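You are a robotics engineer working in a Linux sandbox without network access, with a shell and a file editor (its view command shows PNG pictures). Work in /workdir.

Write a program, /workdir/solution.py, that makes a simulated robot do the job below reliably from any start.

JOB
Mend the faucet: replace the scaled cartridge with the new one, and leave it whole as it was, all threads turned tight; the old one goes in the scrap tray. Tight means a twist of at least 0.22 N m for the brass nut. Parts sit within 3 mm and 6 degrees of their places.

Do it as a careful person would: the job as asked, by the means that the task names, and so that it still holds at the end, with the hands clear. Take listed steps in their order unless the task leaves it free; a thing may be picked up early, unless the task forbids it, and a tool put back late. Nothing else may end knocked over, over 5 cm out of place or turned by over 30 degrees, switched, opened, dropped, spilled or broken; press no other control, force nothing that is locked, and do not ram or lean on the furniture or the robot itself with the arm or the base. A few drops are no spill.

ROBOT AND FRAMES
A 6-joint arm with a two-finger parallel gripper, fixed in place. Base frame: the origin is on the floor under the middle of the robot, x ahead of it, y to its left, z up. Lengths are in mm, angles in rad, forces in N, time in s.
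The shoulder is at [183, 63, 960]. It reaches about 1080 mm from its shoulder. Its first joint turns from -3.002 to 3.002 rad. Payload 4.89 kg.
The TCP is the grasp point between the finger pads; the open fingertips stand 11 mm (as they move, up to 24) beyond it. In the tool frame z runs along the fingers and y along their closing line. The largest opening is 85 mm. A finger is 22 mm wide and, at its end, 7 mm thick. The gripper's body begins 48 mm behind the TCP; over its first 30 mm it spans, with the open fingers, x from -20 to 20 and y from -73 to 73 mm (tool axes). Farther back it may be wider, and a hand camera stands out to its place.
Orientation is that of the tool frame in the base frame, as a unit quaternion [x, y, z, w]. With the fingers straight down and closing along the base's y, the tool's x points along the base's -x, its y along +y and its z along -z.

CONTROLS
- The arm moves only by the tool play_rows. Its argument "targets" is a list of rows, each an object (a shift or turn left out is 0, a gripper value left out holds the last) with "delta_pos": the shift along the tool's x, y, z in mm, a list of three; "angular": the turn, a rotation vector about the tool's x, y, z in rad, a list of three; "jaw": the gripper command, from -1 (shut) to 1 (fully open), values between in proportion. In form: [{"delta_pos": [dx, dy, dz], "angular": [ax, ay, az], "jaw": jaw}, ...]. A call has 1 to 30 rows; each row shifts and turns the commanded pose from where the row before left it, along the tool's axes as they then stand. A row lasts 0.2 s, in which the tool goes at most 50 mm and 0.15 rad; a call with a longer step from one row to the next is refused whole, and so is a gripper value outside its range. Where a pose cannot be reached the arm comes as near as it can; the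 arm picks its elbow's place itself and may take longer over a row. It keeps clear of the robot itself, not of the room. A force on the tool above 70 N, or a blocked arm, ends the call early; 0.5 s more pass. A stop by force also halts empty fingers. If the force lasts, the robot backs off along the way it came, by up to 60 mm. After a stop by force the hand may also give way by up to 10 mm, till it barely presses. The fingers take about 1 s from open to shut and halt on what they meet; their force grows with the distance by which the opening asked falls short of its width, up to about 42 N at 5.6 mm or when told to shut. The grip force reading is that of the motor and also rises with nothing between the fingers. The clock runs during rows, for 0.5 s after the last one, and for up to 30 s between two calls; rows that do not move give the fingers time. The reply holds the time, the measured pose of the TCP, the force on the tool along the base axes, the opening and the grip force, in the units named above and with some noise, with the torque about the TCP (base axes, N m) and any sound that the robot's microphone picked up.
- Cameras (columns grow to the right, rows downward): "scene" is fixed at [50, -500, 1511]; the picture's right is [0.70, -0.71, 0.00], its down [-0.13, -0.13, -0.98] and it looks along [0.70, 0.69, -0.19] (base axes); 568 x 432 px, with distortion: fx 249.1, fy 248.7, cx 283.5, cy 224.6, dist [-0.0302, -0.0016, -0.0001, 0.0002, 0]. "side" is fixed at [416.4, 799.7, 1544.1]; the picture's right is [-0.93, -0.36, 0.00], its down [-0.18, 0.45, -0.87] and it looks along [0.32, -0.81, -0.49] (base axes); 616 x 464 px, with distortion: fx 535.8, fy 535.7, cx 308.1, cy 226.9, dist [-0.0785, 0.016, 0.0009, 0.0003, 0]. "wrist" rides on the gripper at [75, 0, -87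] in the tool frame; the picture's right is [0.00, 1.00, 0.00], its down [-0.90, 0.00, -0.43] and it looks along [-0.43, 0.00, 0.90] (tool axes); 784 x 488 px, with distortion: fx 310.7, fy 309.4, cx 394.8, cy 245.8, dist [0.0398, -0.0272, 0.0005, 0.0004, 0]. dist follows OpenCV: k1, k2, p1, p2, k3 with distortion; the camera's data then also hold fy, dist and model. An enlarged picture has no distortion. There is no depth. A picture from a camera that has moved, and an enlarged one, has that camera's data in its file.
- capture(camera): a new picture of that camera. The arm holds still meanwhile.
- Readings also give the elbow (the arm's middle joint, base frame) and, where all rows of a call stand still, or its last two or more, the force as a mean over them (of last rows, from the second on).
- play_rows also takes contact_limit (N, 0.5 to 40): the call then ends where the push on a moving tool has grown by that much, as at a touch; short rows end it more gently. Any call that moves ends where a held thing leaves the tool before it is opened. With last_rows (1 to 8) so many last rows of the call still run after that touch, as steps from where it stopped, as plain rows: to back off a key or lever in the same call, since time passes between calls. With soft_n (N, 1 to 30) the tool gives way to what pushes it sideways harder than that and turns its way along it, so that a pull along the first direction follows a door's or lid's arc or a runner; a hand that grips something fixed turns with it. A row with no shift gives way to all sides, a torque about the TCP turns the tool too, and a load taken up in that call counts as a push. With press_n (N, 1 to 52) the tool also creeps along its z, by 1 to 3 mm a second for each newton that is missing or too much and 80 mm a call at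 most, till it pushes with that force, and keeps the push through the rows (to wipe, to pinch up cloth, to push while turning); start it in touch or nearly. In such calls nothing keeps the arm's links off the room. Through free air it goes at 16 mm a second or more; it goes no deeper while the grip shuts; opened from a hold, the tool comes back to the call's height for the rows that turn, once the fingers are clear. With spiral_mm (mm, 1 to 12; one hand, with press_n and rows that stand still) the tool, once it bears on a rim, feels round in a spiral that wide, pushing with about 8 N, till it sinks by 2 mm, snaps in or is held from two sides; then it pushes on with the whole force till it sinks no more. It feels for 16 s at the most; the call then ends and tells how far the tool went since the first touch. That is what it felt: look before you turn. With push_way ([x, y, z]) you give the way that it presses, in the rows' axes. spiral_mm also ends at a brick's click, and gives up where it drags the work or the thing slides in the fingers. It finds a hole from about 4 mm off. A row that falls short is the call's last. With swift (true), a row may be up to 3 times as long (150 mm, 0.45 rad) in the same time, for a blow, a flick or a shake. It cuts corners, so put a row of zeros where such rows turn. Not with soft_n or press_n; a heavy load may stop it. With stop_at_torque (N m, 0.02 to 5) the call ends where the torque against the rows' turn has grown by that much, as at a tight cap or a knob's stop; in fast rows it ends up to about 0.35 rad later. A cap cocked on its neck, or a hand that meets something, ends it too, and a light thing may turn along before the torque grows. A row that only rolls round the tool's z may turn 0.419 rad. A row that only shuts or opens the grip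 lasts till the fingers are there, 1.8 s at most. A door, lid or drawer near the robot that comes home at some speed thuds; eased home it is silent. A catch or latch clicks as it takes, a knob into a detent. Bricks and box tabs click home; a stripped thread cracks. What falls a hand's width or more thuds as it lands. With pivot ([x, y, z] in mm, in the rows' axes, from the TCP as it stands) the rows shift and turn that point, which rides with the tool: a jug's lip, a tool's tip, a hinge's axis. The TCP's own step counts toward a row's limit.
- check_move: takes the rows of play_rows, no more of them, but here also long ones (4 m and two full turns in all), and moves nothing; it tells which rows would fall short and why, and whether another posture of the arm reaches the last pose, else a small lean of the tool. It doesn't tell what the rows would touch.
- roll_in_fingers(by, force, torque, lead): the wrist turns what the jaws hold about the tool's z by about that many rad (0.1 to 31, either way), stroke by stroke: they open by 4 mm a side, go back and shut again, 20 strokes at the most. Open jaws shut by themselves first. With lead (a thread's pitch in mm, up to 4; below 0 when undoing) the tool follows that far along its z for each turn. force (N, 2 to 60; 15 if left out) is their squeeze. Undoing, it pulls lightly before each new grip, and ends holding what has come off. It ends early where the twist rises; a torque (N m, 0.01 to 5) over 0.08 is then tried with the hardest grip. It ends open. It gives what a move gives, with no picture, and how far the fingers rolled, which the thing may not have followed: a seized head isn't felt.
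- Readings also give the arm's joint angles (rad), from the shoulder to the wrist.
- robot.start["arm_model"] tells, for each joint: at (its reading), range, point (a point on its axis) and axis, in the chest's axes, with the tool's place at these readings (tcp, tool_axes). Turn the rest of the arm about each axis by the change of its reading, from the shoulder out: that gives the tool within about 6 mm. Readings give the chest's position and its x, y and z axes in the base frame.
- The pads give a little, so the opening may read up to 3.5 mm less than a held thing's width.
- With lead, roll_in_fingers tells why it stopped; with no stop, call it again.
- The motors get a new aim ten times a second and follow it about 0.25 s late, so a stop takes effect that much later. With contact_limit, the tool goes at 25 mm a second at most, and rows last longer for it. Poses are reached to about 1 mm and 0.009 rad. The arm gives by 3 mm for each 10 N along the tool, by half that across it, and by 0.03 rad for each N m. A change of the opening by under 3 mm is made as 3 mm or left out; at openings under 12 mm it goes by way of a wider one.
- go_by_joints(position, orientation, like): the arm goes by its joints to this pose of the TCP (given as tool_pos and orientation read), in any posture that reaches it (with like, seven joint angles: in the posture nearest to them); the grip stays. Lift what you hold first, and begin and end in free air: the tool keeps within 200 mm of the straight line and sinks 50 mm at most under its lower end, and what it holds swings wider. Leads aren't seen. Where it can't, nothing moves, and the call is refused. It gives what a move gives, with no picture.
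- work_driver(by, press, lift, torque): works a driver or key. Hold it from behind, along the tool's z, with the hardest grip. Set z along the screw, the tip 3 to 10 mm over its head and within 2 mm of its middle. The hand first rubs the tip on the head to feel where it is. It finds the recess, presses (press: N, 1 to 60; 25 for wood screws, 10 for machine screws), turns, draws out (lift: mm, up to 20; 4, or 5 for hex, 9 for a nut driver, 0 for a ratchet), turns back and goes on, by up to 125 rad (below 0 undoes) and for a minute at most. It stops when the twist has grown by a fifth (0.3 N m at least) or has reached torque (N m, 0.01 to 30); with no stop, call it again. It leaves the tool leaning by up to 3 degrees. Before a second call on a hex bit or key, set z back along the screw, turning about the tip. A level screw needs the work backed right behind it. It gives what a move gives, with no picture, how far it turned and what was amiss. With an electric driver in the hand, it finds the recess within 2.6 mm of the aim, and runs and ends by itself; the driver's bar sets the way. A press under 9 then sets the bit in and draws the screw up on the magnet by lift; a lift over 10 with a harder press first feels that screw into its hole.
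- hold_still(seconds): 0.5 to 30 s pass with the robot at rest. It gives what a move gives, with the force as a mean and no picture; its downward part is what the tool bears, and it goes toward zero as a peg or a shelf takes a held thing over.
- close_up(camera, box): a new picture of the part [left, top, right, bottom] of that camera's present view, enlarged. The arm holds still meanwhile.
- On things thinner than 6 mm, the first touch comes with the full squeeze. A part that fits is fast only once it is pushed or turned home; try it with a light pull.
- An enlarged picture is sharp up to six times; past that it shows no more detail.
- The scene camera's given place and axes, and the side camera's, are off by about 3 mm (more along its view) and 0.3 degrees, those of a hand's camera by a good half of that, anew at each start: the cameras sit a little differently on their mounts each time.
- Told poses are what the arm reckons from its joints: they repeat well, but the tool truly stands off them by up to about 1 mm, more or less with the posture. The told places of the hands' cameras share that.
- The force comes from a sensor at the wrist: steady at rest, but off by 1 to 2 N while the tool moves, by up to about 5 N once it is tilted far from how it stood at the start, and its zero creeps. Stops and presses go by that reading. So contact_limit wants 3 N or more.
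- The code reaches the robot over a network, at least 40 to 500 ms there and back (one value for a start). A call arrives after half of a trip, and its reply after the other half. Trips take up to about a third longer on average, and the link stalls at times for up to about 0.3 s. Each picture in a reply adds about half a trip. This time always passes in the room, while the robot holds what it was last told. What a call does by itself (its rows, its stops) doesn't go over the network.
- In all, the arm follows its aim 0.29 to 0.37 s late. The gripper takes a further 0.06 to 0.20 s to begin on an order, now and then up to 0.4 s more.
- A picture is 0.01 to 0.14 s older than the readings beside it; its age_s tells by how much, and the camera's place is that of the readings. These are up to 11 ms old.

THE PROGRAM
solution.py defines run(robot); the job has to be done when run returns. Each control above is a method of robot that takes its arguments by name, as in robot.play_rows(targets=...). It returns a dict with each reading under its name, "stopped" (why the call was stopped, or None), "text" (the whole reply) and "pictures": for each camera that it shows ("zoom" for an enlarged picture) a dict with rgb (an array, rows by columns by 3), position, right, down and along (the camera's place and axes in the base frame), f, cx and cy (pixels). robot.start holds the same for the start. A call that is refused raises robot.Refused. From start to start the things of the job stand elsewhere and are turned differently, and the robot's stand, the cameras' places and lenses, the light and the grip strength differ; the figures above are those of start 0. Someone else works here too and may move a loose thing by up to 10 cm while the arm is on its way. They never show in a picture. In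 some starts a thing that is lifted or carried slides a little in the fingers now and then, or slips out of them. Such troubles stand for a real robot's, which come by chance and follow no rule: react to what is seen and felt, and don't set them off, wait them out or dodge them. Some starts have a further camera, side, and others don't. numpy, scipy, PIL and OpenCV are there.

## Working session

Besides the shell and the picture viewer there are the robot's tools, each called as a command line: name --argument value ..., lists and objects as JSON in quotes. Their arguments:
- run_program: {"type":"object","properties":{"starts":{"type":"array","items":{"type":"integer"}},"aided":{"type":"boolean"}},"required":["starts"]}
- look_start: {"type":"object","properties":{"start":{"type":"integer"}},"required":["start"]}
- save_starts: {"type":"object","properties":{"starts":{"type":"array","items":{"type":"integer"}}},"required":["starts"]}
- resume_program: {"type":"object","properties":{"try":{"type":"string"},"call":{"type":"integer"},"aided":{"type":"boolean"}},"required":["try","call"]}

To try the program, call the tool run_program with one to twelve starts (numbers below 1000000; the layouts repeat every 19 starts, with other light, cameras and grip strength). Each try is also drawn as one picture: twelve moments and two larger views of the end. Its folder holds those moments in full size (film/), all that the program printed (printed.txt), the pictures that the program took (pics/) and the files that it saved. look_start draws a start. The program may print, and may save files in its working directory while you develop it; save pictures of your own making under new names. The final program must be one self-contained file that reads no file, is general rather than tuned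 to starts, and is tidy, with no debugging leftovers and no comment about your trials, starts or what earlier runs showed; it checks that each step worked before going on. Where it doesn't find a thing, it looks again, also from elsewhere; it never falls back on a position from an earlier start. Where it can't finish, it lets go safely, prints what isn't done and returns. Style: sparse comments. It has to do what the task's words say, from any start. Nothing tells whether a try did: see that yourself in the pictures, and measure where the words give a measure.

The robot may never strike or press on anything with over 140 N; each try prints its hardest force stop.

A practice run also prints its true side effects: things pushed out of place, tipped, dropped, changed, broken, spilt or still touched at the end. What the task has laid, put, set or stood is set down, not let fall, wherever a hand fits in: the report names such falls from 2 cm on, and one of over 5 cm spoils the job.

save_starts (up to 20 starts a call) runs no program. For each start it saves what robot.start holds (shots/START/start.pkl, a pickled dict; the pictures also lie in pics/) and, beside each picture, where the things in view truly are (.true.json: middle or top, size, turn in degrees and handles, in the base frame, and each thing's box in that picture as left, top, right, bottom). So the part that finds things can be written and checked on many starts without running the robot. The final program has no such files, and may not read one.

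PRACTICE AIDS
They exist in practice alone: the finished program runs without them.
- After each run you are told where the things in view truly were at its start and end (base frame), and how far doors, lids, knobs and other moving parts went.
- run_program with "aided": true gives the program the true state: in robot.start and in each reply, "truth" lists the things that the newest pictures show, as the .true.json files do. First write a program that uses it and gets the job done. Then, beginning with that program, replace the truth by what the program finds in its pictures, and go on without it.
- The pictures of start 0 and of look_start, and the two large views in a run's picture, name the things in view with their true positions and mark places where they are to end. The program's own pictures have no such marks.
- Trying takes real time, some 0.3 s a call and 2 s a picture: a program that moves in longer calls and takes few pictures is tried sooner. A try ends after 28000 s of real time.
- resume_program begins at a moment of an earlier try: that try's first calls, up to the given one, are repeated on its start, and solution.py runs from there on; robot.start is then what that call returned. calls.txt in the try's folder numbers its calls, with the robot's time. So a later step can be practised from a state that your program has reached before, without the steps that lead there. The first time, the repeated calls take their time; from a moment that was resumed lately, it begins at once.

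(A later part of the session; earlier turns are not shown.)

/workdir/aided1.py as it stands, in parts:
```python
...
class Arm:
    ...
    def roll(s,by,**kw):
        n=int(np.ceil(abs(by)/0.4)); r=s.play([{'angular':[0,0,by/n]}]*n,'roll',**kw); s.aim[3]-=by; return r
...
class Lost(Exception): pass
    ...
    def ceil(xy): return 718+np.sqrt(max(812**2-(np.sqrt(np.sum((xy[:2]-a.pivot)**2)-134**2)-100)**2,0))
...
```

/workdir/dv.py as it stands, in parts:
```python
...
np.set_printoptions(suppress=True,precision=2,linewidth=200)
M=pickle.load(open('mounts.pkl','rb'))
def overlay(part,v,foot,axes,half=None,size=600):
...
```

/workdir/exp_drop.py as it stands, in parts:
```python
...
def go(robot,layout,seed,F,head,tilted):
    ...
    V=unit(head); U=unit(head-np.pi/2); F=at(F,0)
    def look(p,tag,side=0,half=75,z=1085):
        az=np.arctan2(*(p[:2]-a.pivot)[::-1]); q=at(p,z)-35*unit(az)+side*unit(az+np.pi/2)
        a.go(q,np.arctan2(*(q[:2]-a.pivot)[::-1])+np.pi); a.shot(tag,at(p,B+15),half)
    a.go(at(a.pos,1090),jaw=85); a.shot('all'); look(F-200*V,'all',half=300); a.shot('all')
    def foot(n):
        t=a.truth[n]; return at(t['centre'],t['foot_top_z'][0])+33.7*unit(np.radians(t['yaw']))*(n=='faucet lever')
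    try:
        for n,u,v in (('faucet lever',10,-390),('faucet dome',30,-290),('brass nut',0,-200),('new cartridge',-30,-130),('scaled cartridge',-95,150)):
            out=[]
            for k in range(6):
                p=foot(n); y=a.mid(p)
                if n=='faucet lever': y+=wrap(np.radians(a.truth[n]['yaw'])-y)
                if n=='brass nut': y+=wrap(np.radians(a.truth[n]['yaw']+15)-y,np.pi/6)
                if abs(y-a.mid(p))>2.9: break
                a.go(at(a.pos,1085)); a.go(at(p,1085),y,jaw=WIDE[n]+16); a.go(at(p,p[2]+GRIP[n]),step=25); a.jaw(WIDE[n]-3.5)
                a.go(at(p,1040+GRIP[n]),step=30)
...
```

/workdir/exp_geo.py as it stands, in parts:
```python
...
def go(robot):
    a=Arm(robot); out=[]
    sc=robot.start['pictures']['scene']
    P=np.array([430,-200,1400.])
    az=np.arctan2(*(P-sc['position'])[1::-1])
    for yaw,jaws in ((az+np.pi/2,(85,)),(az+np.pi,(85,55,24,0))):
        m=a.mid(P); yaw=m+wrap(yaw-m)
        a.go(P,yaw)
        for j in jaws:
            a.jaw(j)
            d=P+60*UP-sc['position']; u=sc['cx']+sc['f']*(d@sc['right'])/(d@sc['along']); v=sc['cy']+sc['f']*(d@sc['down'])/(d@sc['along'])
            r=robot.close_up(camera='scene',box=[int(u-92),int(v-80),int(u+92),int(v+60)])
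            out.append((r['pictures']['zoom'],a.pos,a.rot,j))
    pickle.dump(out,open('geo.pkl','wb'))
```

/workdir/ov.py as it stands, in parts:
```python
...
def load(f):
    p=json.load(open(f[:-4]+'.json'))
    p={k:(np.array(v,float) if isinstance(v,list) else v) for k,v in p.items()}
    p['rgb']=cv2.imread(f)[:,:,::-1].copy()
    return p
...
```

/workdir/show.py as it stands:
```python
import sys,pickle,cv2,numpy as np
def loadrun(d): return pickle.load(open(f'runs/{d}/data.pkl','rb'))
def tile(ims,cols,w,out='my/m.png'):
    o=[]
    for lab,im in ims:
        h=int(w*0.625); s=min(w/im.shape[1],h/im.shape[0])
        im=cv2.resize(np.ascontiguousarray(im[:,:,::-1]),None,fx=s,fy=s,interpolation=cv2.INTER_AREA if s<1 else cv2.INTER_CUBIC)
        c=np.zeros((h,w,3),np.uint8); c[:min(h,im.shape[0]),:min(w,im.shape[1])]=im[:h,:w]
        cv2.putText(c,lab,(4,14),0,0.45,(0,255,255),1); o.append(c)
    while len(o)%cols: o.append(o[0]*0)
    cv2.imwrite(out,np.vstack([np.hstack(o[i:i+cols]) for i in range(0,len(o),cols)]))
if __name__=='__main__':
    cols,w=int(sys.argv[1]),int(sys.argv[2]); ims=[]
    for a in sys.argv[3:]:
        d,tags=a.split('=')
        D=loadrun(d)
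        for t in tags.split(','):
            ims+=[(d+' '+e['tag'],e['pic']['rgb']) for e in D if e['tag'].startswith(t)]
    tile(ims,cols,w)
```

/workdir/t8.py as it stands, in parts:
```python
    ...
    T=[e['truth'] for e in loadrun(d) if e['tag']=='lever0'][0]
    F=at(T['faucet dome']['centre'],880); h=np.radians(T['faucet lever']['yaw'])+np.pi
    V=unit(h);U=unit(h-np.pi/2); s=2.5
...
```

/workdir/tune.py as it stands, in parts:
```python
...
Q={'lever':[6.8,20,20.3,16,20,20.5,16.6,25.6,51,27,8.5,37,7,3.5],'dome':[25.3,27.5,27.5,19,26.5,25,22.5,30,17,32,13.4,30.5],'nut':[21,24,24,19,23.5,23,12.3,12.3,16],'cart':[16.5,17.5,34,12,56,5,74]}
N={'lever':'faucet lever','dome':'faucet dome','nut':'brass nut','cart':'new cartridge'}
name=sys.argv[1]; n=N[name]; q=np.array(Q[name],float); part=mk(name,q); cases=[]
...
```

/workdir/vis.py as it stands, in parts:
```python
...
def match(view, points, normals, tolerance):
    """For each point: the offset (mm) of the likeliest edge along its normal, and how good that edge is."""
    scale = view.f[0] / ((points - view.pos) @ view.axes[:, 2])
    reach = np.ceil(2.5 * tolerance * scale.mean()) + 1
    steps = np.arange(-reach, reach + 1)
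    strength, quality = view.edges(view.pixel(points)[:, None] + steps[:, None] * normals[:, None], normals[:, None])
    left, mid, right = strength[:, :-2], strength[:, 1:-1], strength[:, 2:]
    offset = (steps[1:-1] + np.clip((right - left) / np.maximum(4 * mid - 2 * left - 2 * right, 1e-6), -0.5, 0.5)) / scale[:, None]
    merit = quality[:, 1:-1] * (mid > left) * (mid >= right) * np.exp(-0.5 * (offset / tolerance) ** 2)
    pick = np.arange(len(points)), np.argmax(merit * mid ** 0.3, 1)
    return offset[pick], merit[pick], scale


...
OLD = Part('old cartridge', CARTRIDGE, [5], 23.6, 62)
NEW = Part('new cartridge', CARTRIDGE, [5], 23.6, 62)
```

```bash
cd /workdir && mkdir -p src && cat > src/a_geo.py <<'EOF'
"""Replaces a faucet's cartridge, guided by the wrist camera and the wrist's force sensor."""
from functools import cached_property
from itertools import product

import cv2
import numpy as np
from scipy.optimize import least_squares
from scipy.spatial.transform import Rotation

UP = np.array([0.0, 0.0, 1.0])


def unit(angle):
    return np.array([np.cos(angle), np.sin(angle), 0.0])


def heading(v):
    return np.arctan2(v[1], v[0])


def wrap(angle, period=2 * np.pi):
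    return (angle + period / 2) % period - period / 2


def turned(rotvec):
    return Rotation.from_rotvec(rotvec).as_matrix()


def facing(yaw, pitch=0.0):
    """Tool axes with the fingers down and the camera's side toward yaw; pitch raises the camera."""
    return turned(yaw * UP) @ turned([0, -pitch, 0]) * [1, -1, -1]


def at(xy, z):
    return np.array([xy[0], xy[1], z], float)


def apart(a, b):
    return np.hypot(a[0] - b[0], a[1] - b[1])


def lattice(xs, ys, z=0.0):
    return np.dstack(np.broadcast_arrays(*np.meshgrid(xs, ys), float(z)))


class Pose:
    def __init__(self, pos, axes=np.eye(3)):
        self.pos, self.axes = np.array(pos, float), np.array(axes, float)

    def __mul__(self, other):
        return Pose(self.place(other.pos), self.axes @ other.axes)

    def __add__(self, shift):
        return Pose(self.pos + shift, self.axes)

    def inverse(self):
        return Pose(-self.pos @ self.axes, self.axes.T)

    def place(self, points):
        return self.pos + points @ self.axes.T

    def local(self, points):
        return (points - self.pos) @ self.axes

    def back(self, distance):
        return self + -distance * self.axes[:, 2]

    @property
    def tilt(self):
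        return np.arccos(np.clip(self.axes[2, 2], -1, 1))


class Block:
    """An obstacle: a box whose plan is grown by a radius."""

    def __init__(self, pose, half, radius=0.0):
        self.pose, self.half, self.radius = pose, np.array(half, float), radius

    def moved(self, pose):
        return Block(pose * self.pose, self.half, self.radius)

    def corners(self):
        return self.pose.place(np.array(list(product((-1, 1), repeat=3))) * (self.half + [self.radius, self.radius, 0]))

    def gap(self, points):
        out = np.abs(self.pose.local(points)) - self.half
        sideways = np.hypot(*np.maximum(np.moveaxis(out[..., :2], -1, 0), 0)) + np.minimum(out[..., :2].max(-1), 0)
        return np.maximum(sideways - self.radius, out[..., 2] * (HEIGHT_WEIGHT if abs(self.pose.axes[2, 2]) > 0.99 else 1))


HEIGHT_WEIGHT = 3


def fingertip(opening):
    return np.interp(opening, [10, 25, 40, 55, 70, 85], [24.4, 24.1, 22.5, 20.1, 16.4, 11])


def hand_points(closed, opened):
    """The outside of the hand in the tool frame, while its fingers sweep between two openings."""
    tip, inner, outer = fingertip(closed), closed / 2, opened / 2
    fingers = [(inner, tip), (outer + 7, tip), (outer + 13, tip - 7), (outer + 13, tip - 22), (outer + 14, tip - 37),
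               (outer + 33, tip - 44), (72, -70), (20, -50)]
    points = [(x, side * y, z) for y, z in fingers for x in (-11, 0, 11) for side in (-1, 1)]
    fittings = [(-20, -50), (20, -50), (-55, -85), (-55, -120), (65, -95), (88, -85), (98, -106)]
    points += [(x, y, z) for x, z in fittings for y in (-14, 14)]
    points += [r * unit(k * np.pi / 4) + z * UP for r, z in ((39, -104), (39, -150), (50, -200), (65, -250)) for k in range(8)]
    return np.array(points, float)


def grasps(width, azimuths, pitches, band, bite=7.5):
    """Tool poses in a part's frame; the leading corner of the fingers reaches the far end of the band on its axis."""
    poses = []
    for azimuth, pitch in product(np.radians(azimuths), np.radians(pitches)):
        corner = bite * abs(np.cos(pitch)) + 11 * abs(np.sin(pitch))
        centre = band[0] + corner if np.cos(pitch) > 0 else band[1] - corner
        poses.append(Pose(centre * UP, facing(azimuth, pitch)).back(fingertip(width) - bite))
    return poses


class Part:
    """A solid of revolution, given by its profile (r, z), with its foot at the origin and its axis along z."""

    def __init__(self, name, profile, creases, seat=0, width=0, holds=(), sides=48, handle=None):
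        self.name, self.seat, self.width, self.holds, self.sides, self.handle = name, seat, width, holds, sides, handle
        profile = np.array(profile, float)
        self.radius, self.height = profile.max(0)
        self.middle = self.height / 2 * UP
        self.blocks = [Block(Pose(self.middle), self.middle, self.radius)] + [handle] * bool(handle)
        self.section = np.zeros((400, 160), np.uint8)
        cv2.fillPoly(self.section, [np.int32(np.round(profile * 5 + [0, 10]))], 1)
        self.section = cv2.erode(self.section, np.ones((3, 3), np.uint8))
        samples = []
        for a, b, first, second in self.lines(profile, creases):
            length = np.linalg.norm(b - a)
            count = max(1, round(length / 3))
            samples += [(a + (b - a) * (i + 0.5) / count, (b - a) / length, first, second) for i in range(count)]
        self.points, self.tangents, self.first, self.second = np.moveaxis(samples, 1, 0)

    def lines(self, profile, creases):
        """The mesh's edges, each with the normals of its two faces. Creases show from every side."""
        def spun(rz, k):
            return rz[0] * unit(2 * np.pi * k / self.sides) + rz[1] * UP

        faces = (np.roll(profile, -1, 0) - profile)[:, ::-1] * [1, -1]
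        for i, (vertex, following) in enumerate(zip(profile, np.roll(profile, -1, 0))):
            stride = 1 if self.sides < 48 or vertex[0] > 15 else 2
            for k in range(0, self.sides, stride) if vertex[0] else ():
                pair = spun(faces[i - 1], k + stride / 2), spun(faces[i], k + stride / 2)
                yield spun(vertex, k), spun(vertex, k + stride), *((UP, -UP) if i in creases else pair)
            for k in range(self.sides) if faces[i][0] > 1.5 else ():
                yield spun(vertex, k), spun(following, k), spun(faces[i], k - 0.5), spun(faces[i], k + 0.5)
        if self.handle:
            centre, (x, y, z) = self.handle.pose.pos, (self.handle.pose.axes * self.handle.half).T
            for a, b in product((-1, 1), repeat=2):
                yield centre + a * y + b * z - x, centre + a * y + b * z + x, a * y, b * z
            for a in (-1, 1):
                yield centre + x + a * z - y, centre + x + a * z + y, x, a * z

    def solid(self, p):
        pitch = 2 * np.pi / self.sides
        r = np.hypot(p[..., 0], p[..., 1]) * np.cos(np.arctan2(p[..., 1], p[..., 0]) % pitch - pitch / 2) / np.cos(pitch / 2)
        inside = self.section[np.clip(p[..., 2] * 5 + 10.5, 0, 399).astype(int), np.minimum(r * 5 + 0.5, 159).astype(int)] > 0
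        return inside | (self.handle.gap(p) < -0.3) if self.handle else inside

    def outline(self, view, pose):
        """The points of the edges that show in a view, and the edges' normals in the picture."""
        sight = pose.local(view.pose.pos) - self.points
        edge = np.flatnonzero((sight * self.first).sum(1) * (sight * self.second).sum(1) < 0)
        sight = sight[edge] / np.linalg.norm(sight[edge], axis=1, keepdims=True)
        edge = edge[~self.solid(self.points[edge, None] + sight[:, None] * np.geomspace(0.8, 60, 30)[:, None]).any(1)]
        points = pose.place(self.points[edge])
        way = view.pixel(pose.place(self.points[edge] + self.tangents[edge])) - view.pixel(points)
        return points, way[:, ::-1] * [1, -1] / (np.linalg.norm(way, axis=1, keepdims=True) + 1e-9)

    def resting(self, axes, spot):
        """The pose with these axes that has the middle above the spot and the lowest point level with it."""
        return Pose(spot - at(axes @ self.middle, (self.points @ axes[2]).min()), axes)

    def attitudes(self):
        """The ways that it can lie on a flat top."""
        if self.handle:
            rests = [np.eye(3), turned([0, -0.1, 0]) @ turned([np.pi, 0, 0])]
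            rests += [turned([0, 0.15, 0]) @ turned([roll, 0, 0]) for roll in (-np.pi / 2, np.pi / 2)]
            return [turned(yaw * UP) @ rest for rest in rests for yaw in np.arange(0, 6.28, 0.07)]
        side = turned([0, np.pi / 2, 0]) @ turned(np.pi / self.sides * UP)
        ends = [np.eye(3), turned([np.pi, 0, 0])][:1 + (self.height < 50)]
        spins = np.arange(0, 2 * np.pi / self.sides, 0.14)
        return [turned(yaw * UP) @ end for end in ends for yaw in spins] + [turned(yaw * UP) @ side for yaw in np.arange(0, 6.28, 0.1)]


AROUND, PITCHES = np.arange(0, 360, 30), np.arange(-180, 180, 15)
CARTRIDGE = dict(profile=[(0, 0), (16, 0), (17.3, 1.5), (17.3, 32.2), (16.2, 34), (12, 34), (12, 54.5), (11, 56), (5, 56), (5, 72.5), (4, 74), (0, 74)],
                 creases=[5], seat=78, width=23.6, holds=grasps(23.6, AROUND, PITCHES, (38, 60)))
OLD = Part('scaled cartridge', **CARTRIDGE)
NEW = Part('new cartridge', **CARTRIDGE)
NUT = Part('brass nut', [(21.5, 0), (23.9, 0), (24, 19.4), (23.5, 23), (12.5, 23), (12.7, 15.5), (21.5, 15.5)], [0, 1, 3, 4, 5],
           seat=96, width=46.4, holds=grasps(46.4, AROUND + 15, PITCHES, (4, 19)), sides=12)
DOME = Part('dome', [(25, 0), (27.5, 0), (27.4, 24.5), (24, 30.8), (17, 32), (13.4, 32), (13.4, 30), (21, 29.5), (25, 24)], [0, 1, 5],
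            seat=94, width=54.8, holds=grasps(54.8, AROUND, PITCHES, (5, 26)))
LEVER = Part('lever', [(0, 17), (6.8, 17), (6.8, 0), (20, 0), (20, 20.4), (16.7, 25.5), (0, 25.5)], [2, 3, 5],
             seat=135, width=40, handle=Block(Pose([50.3, 0, 27], turned([0, -0.19, 0])), [37, 6.8, 3.4]),
             holds=grasps(40, (0, 180), PITCHES, (3, 21)) + grasps(40, (90, 270), (-135, -75, 75, 135), (-9.5, 15.5), bite=5))
EOF
cat > src/b_vis.py <<'EOF'


class View:
    def __init__(self, picture, mount):
        self.rgb = picture['rgb']
        self.f = np.array([picture['f'], picture.get('fy', picture['f'])])
        self.c = np.array([picture['cx'], picture['cy']])
        if 'dist' in picture:
            matrix = np.array([[self.f[0], 0, self.c[0]], [0, self.f[1], self.c[1]], [0, 0, 1]])
            self.rgb = cv2.undistort(self.rgb, matrix, np.array(picture['dist'], float))
        self.told = Pose(picture['position'], np.column_stack([picture['right'], picture['down'], picture['along']]))
        self.remount(mount)

    def remount(self, mount):
        self.pose = self.told * Pose(mount[:3], turned(mount[3:]))

    def pixel(self, points):
        v = self.pose.local(points)
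        return self.c + self.f * v[..., :2] / np.maximum(v[..., 2:], 1)

    def point(self, pixel, z):
        v = (np.asarray(pixel) - self.c) / self.f
        ray = np.concatenate([v, np.ones_like(v[..., :1])], -1) @ self.pose.axes.T
        return self.pose.pos + ray * (z - self.pose.pos[2]) / np.minimum(ray[..., 2:], -1e-3)

    def scale(self, points):
        return self.f[0] / self.pose.local(points)[..., 2]

    def flat(self, grid):
        """The picture spread over a grid of points, and which of them it shows clear of the fingers."""
        pixels = self.pixel(grid).astype(np.float32)
        shown = (pixels > 3).all(-1) & (pixels < np.subtract(self.rgb.shape[1::-1], 4)).all(-1)
        return cv2.remap(self.rgb, pixels, None, cv2.INTER_LINEAR), shown & (pixels[..., 1] < self.c[1] + 0.14 * self.f[1])

    @cached_property
    def tensor(self):
        image = cv2.GaussianBlur(np.log(self.rgb.astype(np.float32) + 20), (0, 0), 1.3)
        gx, gy = cv2.Sobel(image, -1, 1, 0), cv2.Sobel(image, -1, 0, 1)
        tensor = np.dstack([(gx * gx).sum(2), (gx * gy).sum(2), (gy * gy).sum(2)])
        return tensor / np.clip(np.percentile(tensor[..., 0] + tensor[..., 2], 30), 5e-4, 1e-2)

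    @cached_property
    def nearness(self):
        """For 12 directions, how near each pixel is to an edge that has this normal."""
        maps = [cv2.GaussianBlur(edge_quality(self.tensor, unit(k * np.pi / 12))[1].astype(np.float32), (0, 0), 1) for k in range(12)]
        maps = [cv2.GaussianBlur(cv2.dilate(m, np.ones((5, 5))), (0, 0), 2.5) for m in maps]
        return np.pad([(m - 0.7 * cv2.blur(m, (51, 51)))[1:-1, 1:-1] for m in maps], ((0, 0), (1, 1), (1, 1)))


def edge_quality(tensor, normals):
    """Gradient strength along the normals, and how much it is like an edge (0 to 1)."""
    xx, xy, yy = np.moveaxis(tensor, -1, 0)
    nx, ny = normals[..., 0], normals[..., 1]
    across = np.maximum(xx * nx * nx + 2 * xy * nx * ny + yy * ny * ny, 0)
    return np.sqrt(across), across / (across + 12 * np.abs(xx + yy - across) + 8)


def match(view, points, normals, tolerance):
    """For each point: the offset (mm) of the likeliest edge along its normal, and how good that edge is."""
    scale = view.scale(points)[:, None]
    reach = min(np.ceil(2.5 * tolerance * abs(scale.mean())) + 1, 80)
    steps = np.arange(-reach, reach + 1)
    pixels = (view.pixel(points)[:, None] + steps[:, None] * normals[:, None]).astype(np.float32)
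    strength, quality = edge_quality(cv2.remap(view.tensor, pixels, None, cv2.INTER_LINEAR), normals[:, None])
    left, mid, right = strength[:, :-2], strength[:, 1:-1], strength[:, 2:]
    offset = (steps[1:-1] + np.clip((right - left) / np.maximum(4 * mid - 2 * left - 2 * right, 1e-6), -0.5, 0.5)) / scale
    merit = quality[:, 1:-1] * (mid > left) * (mid >= right) * np.exp(-0.5 * (offset / tolerance) ** 2)
    pick = np.arange(len(points)), np.argmax(merit * mid ** 0.3, 1)
    return offset[pick], merit[pick]


def refine(part, views, pose, slack, tolerances=(2, 1.4, 1, 0.7, 0.5, 0.4, 0.3, 0.3)):
    """Pulls a pose onto the edges in the views and scores it. slack: the shifts and turns to expect (6 x 6)."""
    drift = 0.4 * (len(views) > 1)
    moved = np.zeros(6 + 2 * len(views))
    for tolerance in tolerances:
        rows, gaps, merits = [], [], []
        centre = pose.place(part.middle)
        for k, view in enumerate(views):
            own, sideways = slice(6 + 2 * k, 8 + 2 * k), drift * view.pose.axes[:, :2]
            points, normals = part.outline(view, pose + sideways @ moved[own])
            offset, merit = match(view, points, normals, tolerance)
            v = view.pose.local(points)
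            way = np.column_stack([normals, -(normals * v[:, :2]).sum(1) / v[:, 2]]) @ view.pose.axes.T
            row = np.zeros((len(points), len(moved)))
            row[:, :6], row[:, own] = np.hstack([way, np.cross(points - centre, way)]) @ slack, way @ sideways
            rows.append(row)
            gaps.append(offset)
            merits.append(merit)
        rows, gaps, merits = np.vstack(rows), np.concatenate(gaps), np.concatenate(merits)
        weighed = rows.T * merits / (2 * tolerance) ** 2
        step = np.linalg.solve(weighed @ rows + np.eye(len(moved)), weighed @ gaps - moved)
        moved += step
        shift, turn = np.split(slack @ step[:6], 2)
        axes = turned(turn) @ pose.axes
        pose = Pose(centre + shift - axes @ part.middle, axes)
    return merits.mean() - 0.004 * moved[6:] @ moved[6:], pose


def scan(part, views, pose, shifts):
    """The shift that lays the outline best on the edges in the views: its score and the shifted pose."""
    scores = 0
    for view in views:
        points, normals = part.outline(view, pose)
        some = np.linspace(0, len(points) - 1, 70).astype(int)
        bins = np.round(np.arctan2(normals[some, 1], normals[some, 0]) / np.pi * 12).astype(int) % 12
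        v = np.float32(view.pose.local(points[some])) + np.float32(shifts @ view.pose.axes)[:, None]
        x, y = (np.clip(view.c[k] + 0.5 + view.f[k] * v[..., k] / v[..., 2], 0, view.rgb.shape[1 - k] - 1).astype(int) for k in (0, 1))
        scores = scores + view.nearness[bins, y, x].mean(1)
    return scores.max(), pose + shifts[scores.argmax()]


def square(half, step):
    return lattice(*[np.arange(-half, half + 1, step)] * 2).reshape(-1, 3)


def best(scored, count=1):
    return sorted(scored, key=lambda entry: -entry[0])[:count]


def locate(part, views, spot):
    """Score and pose of the part, however it lies within about 45 mm of the spot, from two views."""
    found = []
    for first in views:
        rough = [scan(part, [first], part.resting(axes, spot), square(45, 2.5)) for axes in part.attitudes()]
        kept = []
        for _, pose in best(rough, len(rough)):
            if sum(abs(pose.tilt - other.tilt) < 0.5 for other in kept) < 5:
                kept.append(pose)
        for pose in kept:
            ray = pose.place(part.middle) - first.pose.pos
            shifts = np.arange(-30, 45, 1.5)[:, None, None] * ray / ray[2] + square(2, 2)
            found.append(scan(part, views, pose, shifts.reshape(-1, 3)))
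    slack = np.diag([4, 4, 4, 0.15, 0.15, 0.15])
    found = [refine(part, views, pose, slack, (2, 1.4, 1, 0.7, 0.5)) for _, pose in best(found, 14)]
    return best(refine(part, views, pose, slack) for _, pose in best(found, 4))[0]
EOF
cat > mk.sh <<'EOF'
cat src/[a-z]_*.py > core.py
EOF
sh mk.sh; cat > dv2.py <<'EOF'
from core import *
from show import *
import pickle,glob,time
np.set_printoptions(suppress=True,precision=2,linewidth=200)
M=pickle.load(open('mounts.pkl','rb'))
PARTS={'faucet lever':LEVER,'faucet dome':DOME,'brass nut':NUT,'scaled cartridge':OLD,'new cartridge':NEW}
def overlay(part,v,pose,half=None,size=400,lab=''):
    P,n=part.outline(v,pose); p=v.pixel(P)
    c=(p.min(0)+p.max(0))/2; h=half or (p.max(0)-p.min(0)).max()*0.62; s=size/2/h
    A=np.array([[s,0,size/2-s*c[0]],[0,s,size/2-s*c[1]]])
    im=cv2.warpAffine(v.rgb,A,(size,size),flags=cv2.INTER_CUBIC)
    im=np.uint8(np.clip(im*(150/max(np.percentile(im,75),1)),0,255))
    _,m=match(v,P,n,0.3)
    for q,w in zip(p,m): cv2.circle(im,tuple(np.int32(np.round((q*s+A[:,2])*4))),5,(0,255,0) if w>0.4 else (255,0,255),-1,cv2.LINE_AA,2)
    cv2.putText(im,lab,(4,14),0,0.45,(255,255,0),1)
    return im
def grid(ims,cols,out='my/m.png'):
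    ims=list(ims)
    while len(ims)%cols: ims.append(ims[0]*0)
    cv2.imwrite(out,np.vstack([np.hstack(ims[i:i+cols]) for i in range(0,len(ims),cols)])[:,:,::-1])
def views(d,tag,m=None):
    if m is None: m=M['020_'+d.split('_')[1]][0]
    return [View(e['pic'],m) for e in loadrun(d) if e['tag']==tag]
EOF
cat > t9.py <<'EOF'
from dv2 import *
ims=[]
for n in ['faucet lever','faucet dome','brass nut','new cartridge']:
    vs=views('021_start1','lie:'+n)
    spot=vs[0].point(np.array(vs[0].rgb.shape[1::-1])/2,895); spot[2]=890
    for m in ['faucet lever','faucet dome','brass nut','new cartridge']:
        t=time.time(); s,p=locate(PARTS[m],vs,spot+[12,-9,0])
        print(n,'|',m,round(s,2),p.pos,round(np.degrees(p.tilt)),'low',round(p.place(PARTS[m].points)[:,2].min(),1),round(time.time()-t,1))
        ims.append(overlay(PARTS[m],vs[0],p,lab=f'{m} {s:.2f}'))
grid(ims,4)
EOF
python3 t9.py
```

```text
faucet lever | faucet lever 0.63 [ 813.43 -372.02  904.64] 175 low 874.2 3.2
faucet lever | faucet dome 0.32 [ 855.35 -400.85  894.24] 87 low 866.8 0.6
faucet lever | brass nut 0.32 [ 835.4  -411.71  906.76] 93 low 882.3 0.7
faucet lever | new cartridge 0.24 [ 801.78 -360.07  894.95] 95 low 874.7 0.5
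faucet dome | faucet lever 0.21 [ 733.13 -297.51  889.06] 90 low 869.1 3.6
faucet dome | faucet dome 0.69 [ 728.34 -270.14  911.61] 180 low 879.5 0.7
faucet dome | brass nut 0.22 [ 729.   -271.24  897.48] 176 low 872.9 0.8
faucet dome | new cartridge 0.2 [ 715.42 -261.53  909.79] 92 low 891.3 0.7
brass nut | faucet lever 0.22 [ 798.38 -284.16  904.88] 176 low 874.1 3.3
brass nut | faucet dome 0.19 [ 809.84 -293.75  892.16] 91 low 864.3 0.6
brass nut | brass nut 0.68 [ 799.21 -284.89  902.33] 180 low 879.3 0.7
brass nut | new cartridge 0.18 [ 781.04 -281.21  907.68] 88 low 890.5 0.6
new cartridge | faucet lever 0.17 [ 686.73 -202.12  897.69] 89 low 877.7 3.6
new cartridge | faucet dome 0.2 [ 726.22 -268.38  888.7 ] 177 low 855.8 0.7
new cartridge | brass nut 0.22 [ 723.87 -242.33  929.04] 90 low 905.6 0.8
new cartridge | new cartridge 0.66 [ 687.84 -182.94  894.71] 88 low 877.5 0.7
```

View /workdir/my/m.png

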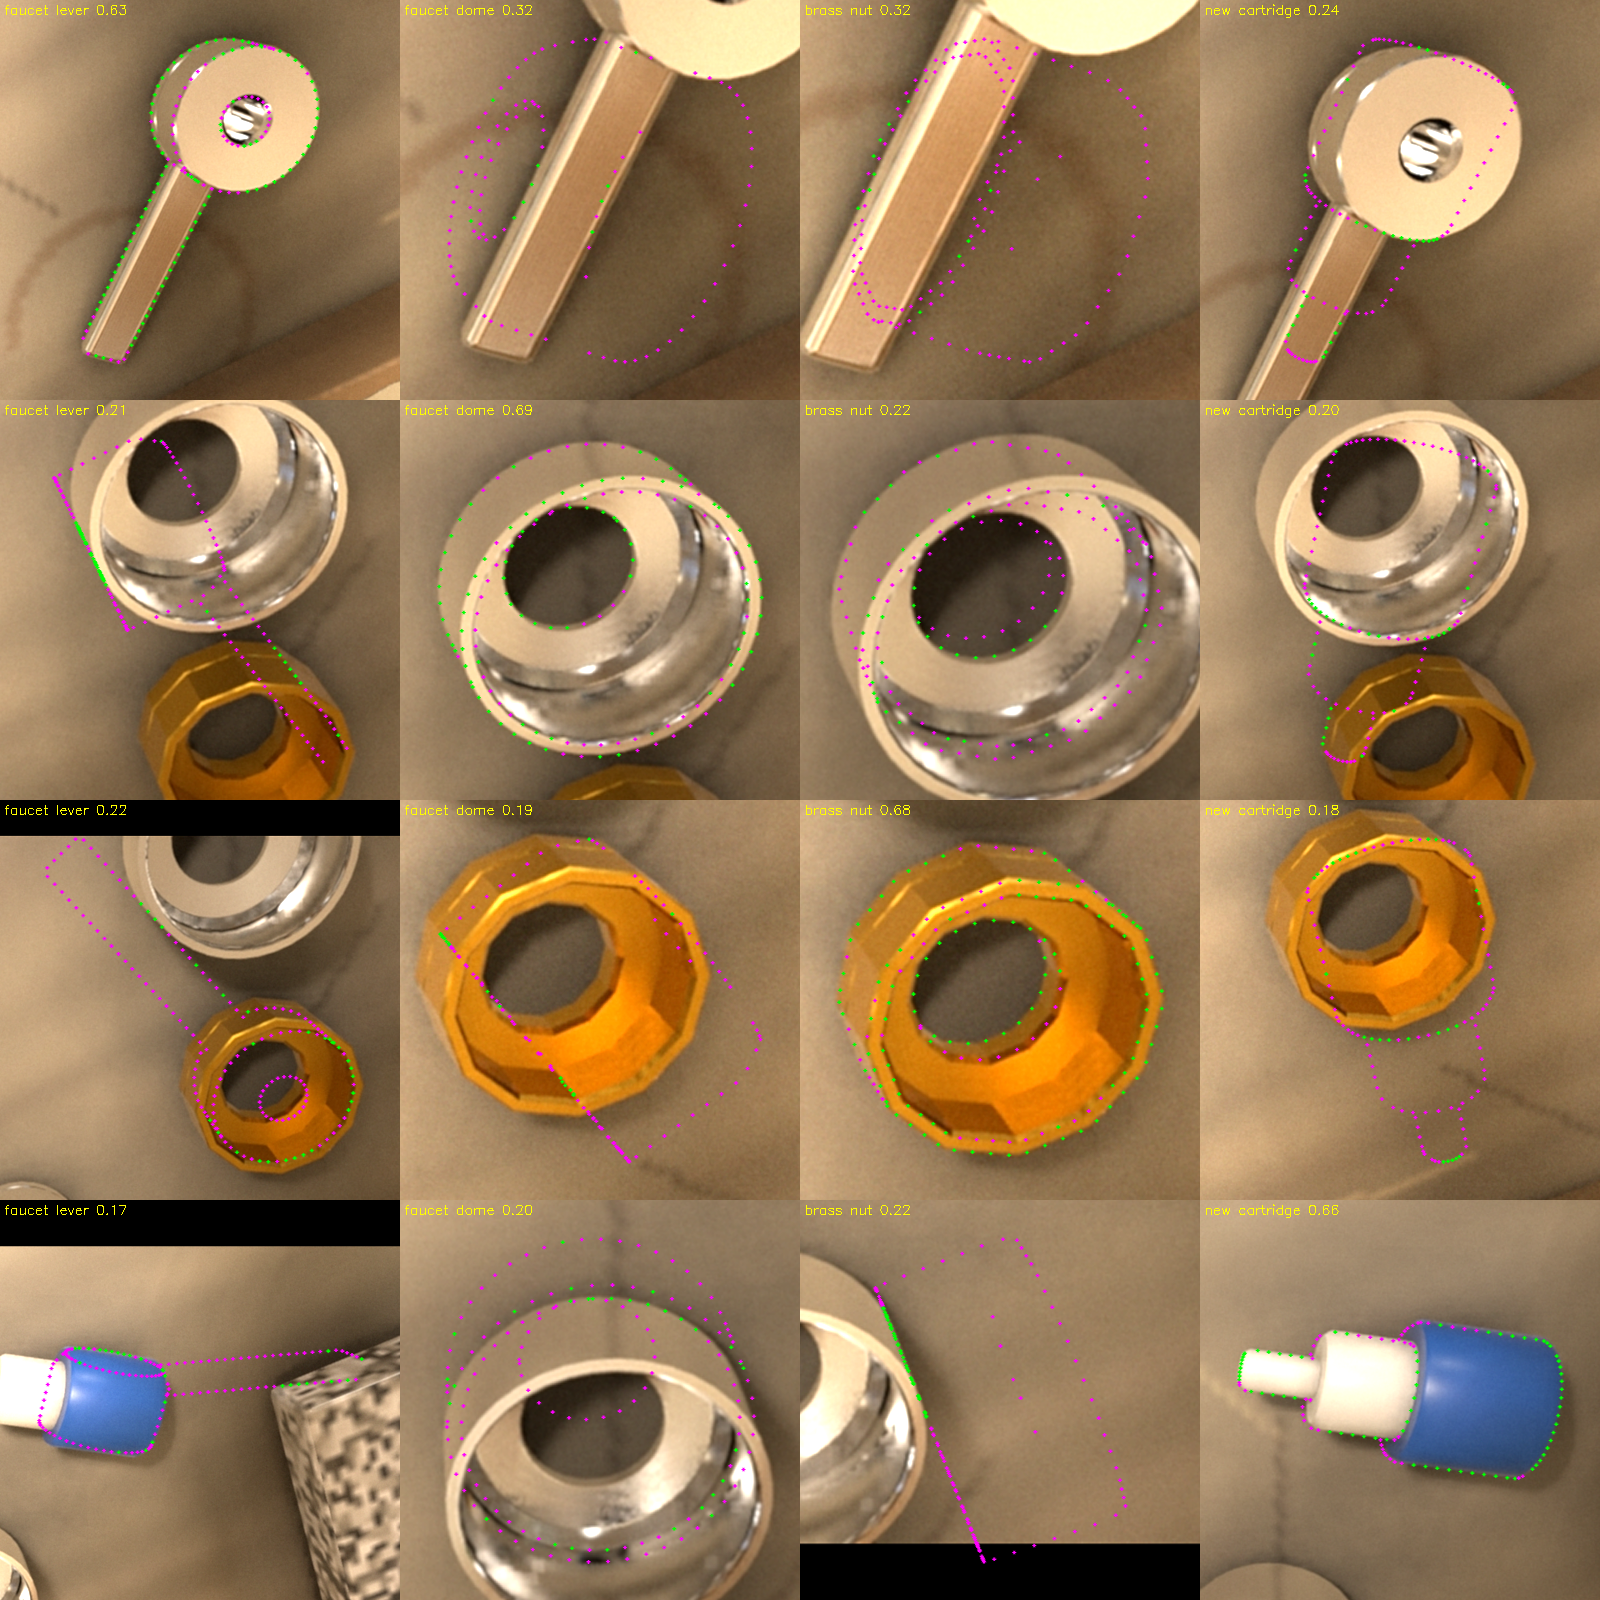

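```bash
cd /workdir && python3 - <<'EOF'
s=open('src/b_vis.py').read()
i=s.index('def locate(')
s=s[:i]+'''RESTING = np.diag([4, 4, 0.3, 0.004, 0.004, 0.15])
FREE = np.diag([4, 4, 4, 0.15, 0.15, 0.15])
IN_HAND = np.diag([1.5, 0.2, 4, 0.02, 0.03, 0.02])


def locate(part, views, spot, levels):
    """Score and pose of the part, however it lies within about 45 mm of the spot. It is likeliest to rest on a level."""
    resting, free = [], []
    for first in views:
        rough = [scan(part, [first], part.resting(axes, spot), square(45, 2.5)) for axes in part.attitudes()]
        kept = []
        for _, pose in best(rough, len(rough)):
            if sum(abs(pose.tilt - other.tilt) < 0.5 for other in kept) < 5:
                kept.append(pose)
        for pose in kept:
            ray = pose.place(part.middle) - first.pose.pos
            ray /= ray[2]
            resting += [scan(part, views, pose + (level - spot[2]) * ray, square(4, 2)) for level in levels]
            free.append(scan(part, views, pose, np.vstack([square(2, 2) + rise * ray for rise in np.arange(-30, 45, 1.5)])))
    resting = best((refine(part, views, pose, RESTING) for _, pose in best(resting, 10)), 2)
    free = best((refine(part, views, pose, FREE) for _, pose in best(free, 10) + resting), 3)
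    free = best(refine(part, views, pose, FREE) for _, pose in free)
    return free[0] if not resting or free[0][0] > resting[0][0] + 0.1 else resting[0]
'''
open('src/b_vis.py','w').write(s)
s=open('src/a_geo.py').read()
s=s.replace('''        return points, way[:, ::-1] * [1, -1] / (np.linalg.norm(way, axis=1, keepdims=True) + 1e-9)
''','''        length = np.linalg.norm(way, axis=1)
        keep = length > 0.4 * length.max()
        return points[keep], way[keep, ::-1] * [1, -1] / length[keep, None]
''').replace("turned([0, -0.1, 0])","turned([0, -0.11, 0])")
open('src/a_geo.py','w').write(s)
EOF
sh mk.sh; sed -i 's/spot+\[12,-9,0\])/spot+[12,-9,0],[880,910])/' t9.py; python3 t9.py | awk -F'|' '{print}' ; cat > t10.py <<'EOF'
from dv2 import *
for s in range(12):
    d=f'020_start{s}'; m=M[d][0]; out={}
    for e in loadrun(d):
        if ':' not in e['tag']: continue
        k,n=e['tag'].split(':'); part=PARTS[n]
        if k not in('grip','up','down','over','pick') or n not in e['truth']: continue
        t=e['truth'][n]; v=View(e['pic'],m); tool=Pose(e['now']['tool_pos'],Rotation.from_quat(e['now']['orientation']).as_matrix())
        yaw=np.radians(t['yaw'])+np.pi*(n=='faucet lever')
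        true=Pose(at(t['centre'],t['foot_top_z'][0])-33.7*unit(yaw)*(n=='faucet lever'),turned(yaw*UP))
        if k=='pick':
            sc,p=refine(part,[v],scan(part,[v],true+[2,-2,0],square(8,1.5))[1],RESTING)
            out.setdefault(n,[]).append(f"PICK {sc:.2f} {p.pos-true.pos}"); last=p; continue
        grip={'faucet lever':25,'faucet dome':26,'brass nut':25.5}.get(n,62)
        g=Pose(tool.place(grip*UP),true.axes)
        S=np.kron(np.eye(2),tool.axes)@IN_HAND
        sc,p=best(refine(part,[v],g+dz*tool.axes[:,2],S) for dz in (0,4,8))[0]
        h=tool.local(p.pos)-grip*UP; ht=tool.local(true.pos)-grip*UP
        out.setdefault(n,[]).append(f"{k} {sc:.2f} {h[0]:.1f},{h[1]:.1f},{h[2]:.1f} ({ht[0]:.1f},{ht[1]:.1f},{ht[2]:.1f}) t{np.degrees(p.tilt):.1f}/{t['tilt']}")
    if s in (0,1,3,4,8,9):
      for n,o in out.items(): print(s,n[-5:],' | '.join(o))
EOF
python3 t10.py
```

```text
faucet lever | faucet lever 0.65 [ 813.42 -372.01  904.65] 175 low 874.2 3.5
faucet lever | faucet dome 0.23 [ 840.68 -381.91  937.37] 90 low 909.9 0.7
faucet lever | brass nut 0.31 [ 837.5 -415.   901.1] 92 low 876.9 0.9
faucet lever | new cartridge 0.16 [ 800.84 -359.63  897.3 ] 90 low 880.0 0.7
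faucet dome | faucet lever 0.17 [ 721.87 -267.04  910.01] 0 low 910.0 3.1
faucet dome | faucet dome 0.68 [ 728.3  -270.11  911.91] 180 low 879.9 0.8
faucet dome | brass nut 0.2 [ 726.48 -270.62  902.96] 180 low 879.9 0.9
faucet dome | new cartridge 0.19 [ 720.88 -268.09  897.33] 90 low 880.1 0.7
brass nut | faucet lever 0.19 [ 797.12 -282.48  907.65] 174 low 880.0 3.2
brass nut | faucet dome 0.17 [ 794.48 -262.11  907.44] 90 low 880.0 0.8
brass nut | brass nut 0.69 [ 799.11 -284.84  902.85] 180 low 879.8 1.0
brass nut | new cartridge 0.15 [ 786.36 -273.43  897.29] 90 low 880.0 0.8
new cartridge | faucet lever 0.16 [ 687.64 -201.01  899.98] 90 low 880.0 3.6
new cartridge | faucet dome 0.17 [ 729.97 -271.7   907.46] 90 low 880.0 0.8
new cartridge | brass nut 0.16 [ 662.37 -192.    903.17] 90 low 880.0 0.9
new cartridge | new cartridge 0.72 [ 687.81 -182.93  894.81] 88 low 877.6 0.7
0 lever grip 0.56 1.0,0.1,0.5 (0.5,0.1,0.2) t0.0/0 | up 0.54 1.0,0.1,0.7 (0.6,0.5,0.1) t0.1/0 | down 0.47 0.5,-0.6,-0.3 (1.1,0.2,-0.1) t0.5/0 | PICK 0.61 [-1.12 -0.36 -0.02] | grip 0.55 0.5,-0.6,0.5 (0.2,-0.1,0.1) t0.4/0 | over 0.51 1.2,0.1,0.7 (0.7,-0.4,0.9) t0.3/0
0  dome grip 0.25 -0.5,-0.4,1.2 (-0.9,-0.1,-0.1) t0.2/0 | up 0.41 -0.9,-0.3,1.1 (-0.7,-0.1,0.4) t0.7/0 | down 0.39 -1.5,-0.5,1.6 (-1.3,-0.4,0.2) t0.6/0 | PICK 0.73 [-0.6  -0.51 -0.18] | grip 0.52 1.0,-0.5,2.1 (1.3,-0.4,0.5) t0.5/0 | over 0.37 0.7,-0.3,2.2 (1.3,0.5,0.7) t0.3/0
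0 s nut up 0.76 -0.4,0.2,-0.5 (-1.0,-0.1,-0.8) t0.2/0 | down 0.74 -0.6,-0.5,-0.6 (-0.3,-0.3,-1.6) t0.3/0 | PICK 0.74 [-0.55 -1.16 -0.12] | grip 0.77 0.0,-0.5,0.6 (-0.0,0.0,-0.1) t0.4/0 | over 0.73 0.1,0.0,0.9 (-0.3,-0.1,-0.1) t0.1/0
0 ridge grip 0.35 0.3,0.8,0.9 (-0.5,-0.1,-0.0) t1.3/0 | up 0.30 -0.3,1.1,2.0 (0.3,0.1,0.3) t1.8/0 | down 0.43 -0.5,-0.3,2.7 (-0.3,0.6,-0.1) t0.8/0
0 ridge PICK 0.73 [-0.98 -0.59 -0.12] | grip 0.36 0.2,-0.9,2.0 (0.4,-0.1,0.0) t1.4/0 | over 0.35 0.5,0.7,3.5 (1.2,-0.2,0.4) t1.7/0
1 lever grip 0.49 0.6,0.3,0.2 (0.1,-0.1,-0.1) t0.2/0 | up 0.51 0.0,-0.0,0.3 (-0.3,0.2,0.3) t0.2/0 | down 0.63 1.0,-0.0,0.1 (0.7,0.8,-0.1) t0.5/0 | PICK 0.67 [-0.77  0.78 -0.02] | grip 0.62 0.8,-0.2,0.5 (0.2,0.3,-0.1) t0.4/0 | over 0.50 -0.1,0.2,0.4 (-0.6,-0.5,0.0) t0.3/0
1  dome grip 0.38 -0.8,0.1,1.3 (-0.7,0.5,-0.0) t0.2/0 | up 0.45 -0.7,-0.1,1.1 (-1.3,0.0,-0.4) t1.1/0 | down 0.54 -0.5,-0.0,1.1 (-1.0,0.0,-0.1) t0.2/0 | PICK 0.68 [-1.02  0.57 -0.23] | grip 0.68 1.1,-0.3,1.2 (0.5,-0.1,-0.0) t0.1/0 | over 0.51 1.2,-0.2,1.3 (0.6,-0.1,0.8) t0.6/0
1 s nut up 0.73 0.0,-0.3,4.5 (0.4,-0.3,3.6) t0.2/0 | down 0.75 0.7,0.0,4.3 (0.3,-0.0,3.3) t0.3/0 | PICK 0.68 [-0.8   0.43 -0.16] | grip 0.77 0.4,-0.2,1.3 (-0.1,-0.3,0.4) t0.5/0 | over 0.70 -0.6,0.1,1.1 (-0.2,0.2,-0.0) t0.2/0
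1 ridge grip 0.40 -0.7,-0.0,2.9 (-0.0,0.2,0.0) t0.5/0 | up 0.48 -0.3,-0.1,3.0 (-0.6,0.4,-0.4) t0.7/0 | down 0.55 0.3,0.0,5.0 (0.5,0.2,2.2) t0.7/0
1 ridge PICK 0.66 [-0.75  0.02 -0.12] | grip 0.58 0.5,0.1,2.6 (0.4,0.4,0.3) t0.5/0 | over 0.54 0.5,-0.2,2.9 (0.1,0.3,0.5) t0.7/0
3 lever grip 0.51 0.5,-0.3,-0.2 (0.4,0.6,0.0) t0.0/0 | up 0.52 0.6,-0.4,-0.1 (0.2,-0.3,-0.7) t0.1/0 | down 0.64 0.1,0.1,-0.1 (-0.2,-0.4,-0.2) t0.4/1 | PICK 0.65 [-0.23  0.32 -0.07] | grip 0.66 0.9,0.1,-0.2 (0.8,0.1,-0.4) t0.4/1 | over 0.53 1.2,-0.5,-0.0 (1.0,-0.3,0.4) t0.2/1
3  dome grip 0.37 0.3,0.1,1.5 (0.9,0.5,0.5) t0.4/0 | up 0.55 0.4,-0.1,1.7 (0.8,-0.6,0.2) t0.9/0 | down 0.61 0.6,0.1,1.6 (1.3,0.3,0.7) t0.9/0 | PICK 0.72 [-0.4  -0.36 -0.1 ] | grip 0.67 0.5,0.0,1.4 (1.4,-0.3,0.5) t0.4/0 | over 0.55 0.2,-0.0,1.5 (0.7,0.5,0.5) t0.7/0
3 s nut up 0.73 0.3,-0.5,-0.1 (-0.5,0.3,-0.8) t0.1/0 | down 0.79 -0.7,0.1,0.1 (-0.3,-0.5,-0.2) t0.2/0 | PICK 0.73 [-0.27  0.13 -0.11] | grip 0.83 -0.4,0.0,1.5 (-0.3,-0.1,0.7) t0.3/0 | over 0.78 0.4,-0.2,1.2 (-0.1,-0.5,0.6) t0.1/0
3 ridge grip 0.44 0.5,0.0,2.4 (0.7,-0.2,-0.5) t1.2/0 | up 0.54 0.1,-0.1,1.9 (0.6,-0.2,0.3) t0.5/0 | down 0.56 -0.1,-0.1,1.6 (0.3,0.1,-0.6) t0.6/0
3 ridge PICK 0.79 [-0.37 -0.27 -0.11] | grip 0.62 1.0,-0.1,2.1 (1.1,0.2,0.4) t0.1/0 | over 0.56 0.8,0.0,1.6 (1.1,-0.0,0.8) t0.2/0
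8 lever grip 0.54 -0.4,0.3,-0.7 (-0.2,-0.3,-0.8) t0.3/0 | up 0.55 -0.4,0.3,-0.4 (-0.2,-0.9,-0.7) t0.3/0 | down 0.62 0.1,0.2,-0.3 (-0.6,0.3,-0.6) t0.3/0
8  dome grip 0.37 1.0,0.1,1.4 (-0.5,0.6,-0.0) t0.6/0 | up 0.52 0.0,0.3,1.3 (-1.3,0.8,0.1) t0.8/0 | down 0.62 0.1,0.4,1.4 (-0.4,0.4,0.1) t0.9/0
8 s nut up 0.79 -0.8,-0.3,4.3 (-0.1,0.5,4.0) t0.3/0
9 lever grip 0.55 0.2,-0.2,1.5 (-0.4,0.3,0.9) t0.2/0 | up 0.59 0.2,-0.1,1.1 (0.3,0.2,0.1) t0.2/0 | down 0.57 -0.2,-0.1,1.5 (-0.0,0.1,4.0) t1.9/2 | PICK 0.64 [ 0.46 -0.2  -0.13] | grip 0.60 -0.4,-0.3,0.3 (0.0,0.1,-0.4) t0.4/0 | over 0.57 0.5,-0.2,0.8 (-0.2,0.7,-0.1) t0.1/0
9  dome grip 0.36 -0.4,-0.1,1.1 (-0.3,0.2,-0.3) t0.2/0 | up 0.49 -0.9,-0.2,1.0 (-0.5,0.0,-0.6) t0.7/0 | down 0.58 -0.9,-0.1,0.5 (-0.7,-0.1,0.1) t0.7/0 | PICK 0.71 [-0.05 -0.06 -0.28] | grip 0.68 0.0,-0.1,1.3 (0.5,0.0,0.4) t0.3/0 | over 0.48 0.2,-0.3,1.6 (0.6,0.3,1.0) t1.0/0
9 s nut up 0.77 -0.1,0.1,1.8 (-0.2,0.2,1.6) t0.8/1 | down 0.77 -0.9,-0.2,2.1 (-0.7,-0.0,1.5) t0.9/1 | PICK 0.71 [-0.2  -0.32 -0.22] | grip 0.82 -0.7,-0.1,1.2 (-0.3,-0.3,0.4) t0.4/0 | over 0.74 -0.2,0.0,1.2 (-0.8,-0.3,0.3) t0.0/0
9 ridge grip 0.34 -0.8,0.4,0.9 (-0.3,0.1,0.3) t0.9/0 | up 0.50 -1.2,-0.1,2.3 (-1.1,-0.4,0.3) t0.3/0 | down 0.53 -2.1,-1.0,2.1 (-1.3,0.0,0.9) t1.2/1
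9 ridge PICK 0.78 [-0.39 -0.43 -0.14] | grip 0.56 -1.2,0.1,2.0 (-0.4,-0.0,-0.1) t0.7/1 | over 0.55 -0.7,0.1,1.9 (0.2,0.3,-0.0) t0.6/0
```

```bash
cd /workdir && cat runs/021_start1/printed.txt | cut -c1-250; cat > t11.py <<'EOF'
from dv2 import *
ims=[]
for n in ['faucet lever','new cartridge']:
    vs=views('021_start1','lie:'+n); part=PARTS[n]
    spot=vs[0].point(np.array(vs[0].rgb.shape[1::-1])/2,895); spot[2]=880
    s,p=locate(part,vs,spot,[880])
    ax=min(part.attitudes(),key=lambda a:np.linalg.norm(a-p.axes))
    q=part.resting(ax,at(p.place(part.middle),880))
    s2,q=refine(part,vs,q,RESTING); s2,q=refine(part,vs,q,RESTING)
    print(s,p.pos,s2,q.pos,q.axes[2],p.axes[2],[refine(part,[v],q,RESTING)[0] for v in vs],[refine(part,[v],q,RESTING)[1].pos for v in vs])
    ims+=[overlay(part,v,refine(part,[v],q,RESTING)[1],size=850) for v in vs]
grid(ims,2)
EOF
python3 t11.py
```

```text
faucet lever [(174, [869.0, 917.0], [60.0, 62.0])]
faucet dome [(0, [880.0, 912.0], [-129.0, 69.0]), (0, [880.0, 912.0], [-129.0, 69.0]), (0, [880.0, 912.0], [-129.0, 69.0]), (0, [880.0, 912.0], [-129.0, 69.0]), (0, [880.0, 912.0], [-129.0, 69.0]), (0, [880.0, 912.0], [-129.0, 69.0])]
brass nut [(180, [880.0, 903.0], [35.0, -15.0])]
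new cartridge [(0, [880.0, 954.0], [-13.0, 19.0]), (0, [880.0, 954.0], [-34.0, 6.0]), (0, [880.0, 954.0], [-34.0, 6.0]), (0, [880.0, 954.0], [-34.0, 6.0]), (0, [880.0, 954.0], [-34.0, 6.0]), (0, [880.0, 954.0], [-34.0, 6.0])]
scaled cartridge [(0, [884.0, 958.0], [80.0, 165.0])]
faucet lever {'name': 'faucet lever', 'centre': [836.0, -399.0, 893.0], 'size': [108.0, 40.0, 37.0], 'yaw': 130.0, 'tilt': 174, 'foot_top_z': [869.0, 917.0]}
faucet dome {'name': 'faucet dome', 'centre': [730.0, -263.0, 896.0], 'size': [55.0, 55.0, 32.0], 'yaw': 148.0, 'tilt': 180, 'foot_top_z': [880.0, 912.0]}
brass nut {'name': 'brass nut', 'centre': [800.0, -285.0, 892.0], 'size': [48.0, 48.0, 23.0], 'yaw': 12.0, 'tilt': 180, 'foot_top_z': [880.0, 903.0]}
scaled cartridge {'name': 'scaled cartridge', 'centre': [750.0, 245.0, 921.0], 'size': [35.0, 35.0, 74.0], 'yaw': -68.0, 'tilt': 0, 'foot_top_z': [884.0, 958.0]}
new cartridge {'name': 'new cartridge', 'centre': [701.0, -194.0, 917.0], 'size': [35.0, 35.0, 74.0], 'yaw': -92.0, 'tilt': 0, 'foot_top_z': [880.0, 954.0]}
0.6458986283921018 [ 813.42 -372.01  904.65] 0.5271137965924547 [ 812.76 -371.72  907.03] [ 0.11 -0.   -0.99] [ 0.08 -0.   -1.  ] [np.float64(0.5763155813448712), np.float64(0.5718279558908027)] [array([ 812.24, -372.01,  906.93]), array([ 813.06, -371.38,  906.94])]
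0.7168700715285495 [ 687.81 -182.93  894.8 ] 0.588783265384099 [ 687.43 -182.76  896.58] [-1.    0.07  0.01] [-1.    0.05  0.04] [np.float64(0.6511886501355529), np.float64(0.5576964273783723)] [array([ 687.13, -182.83,  896.44]), array([ 687.76, -182.56,  896.34])]
```

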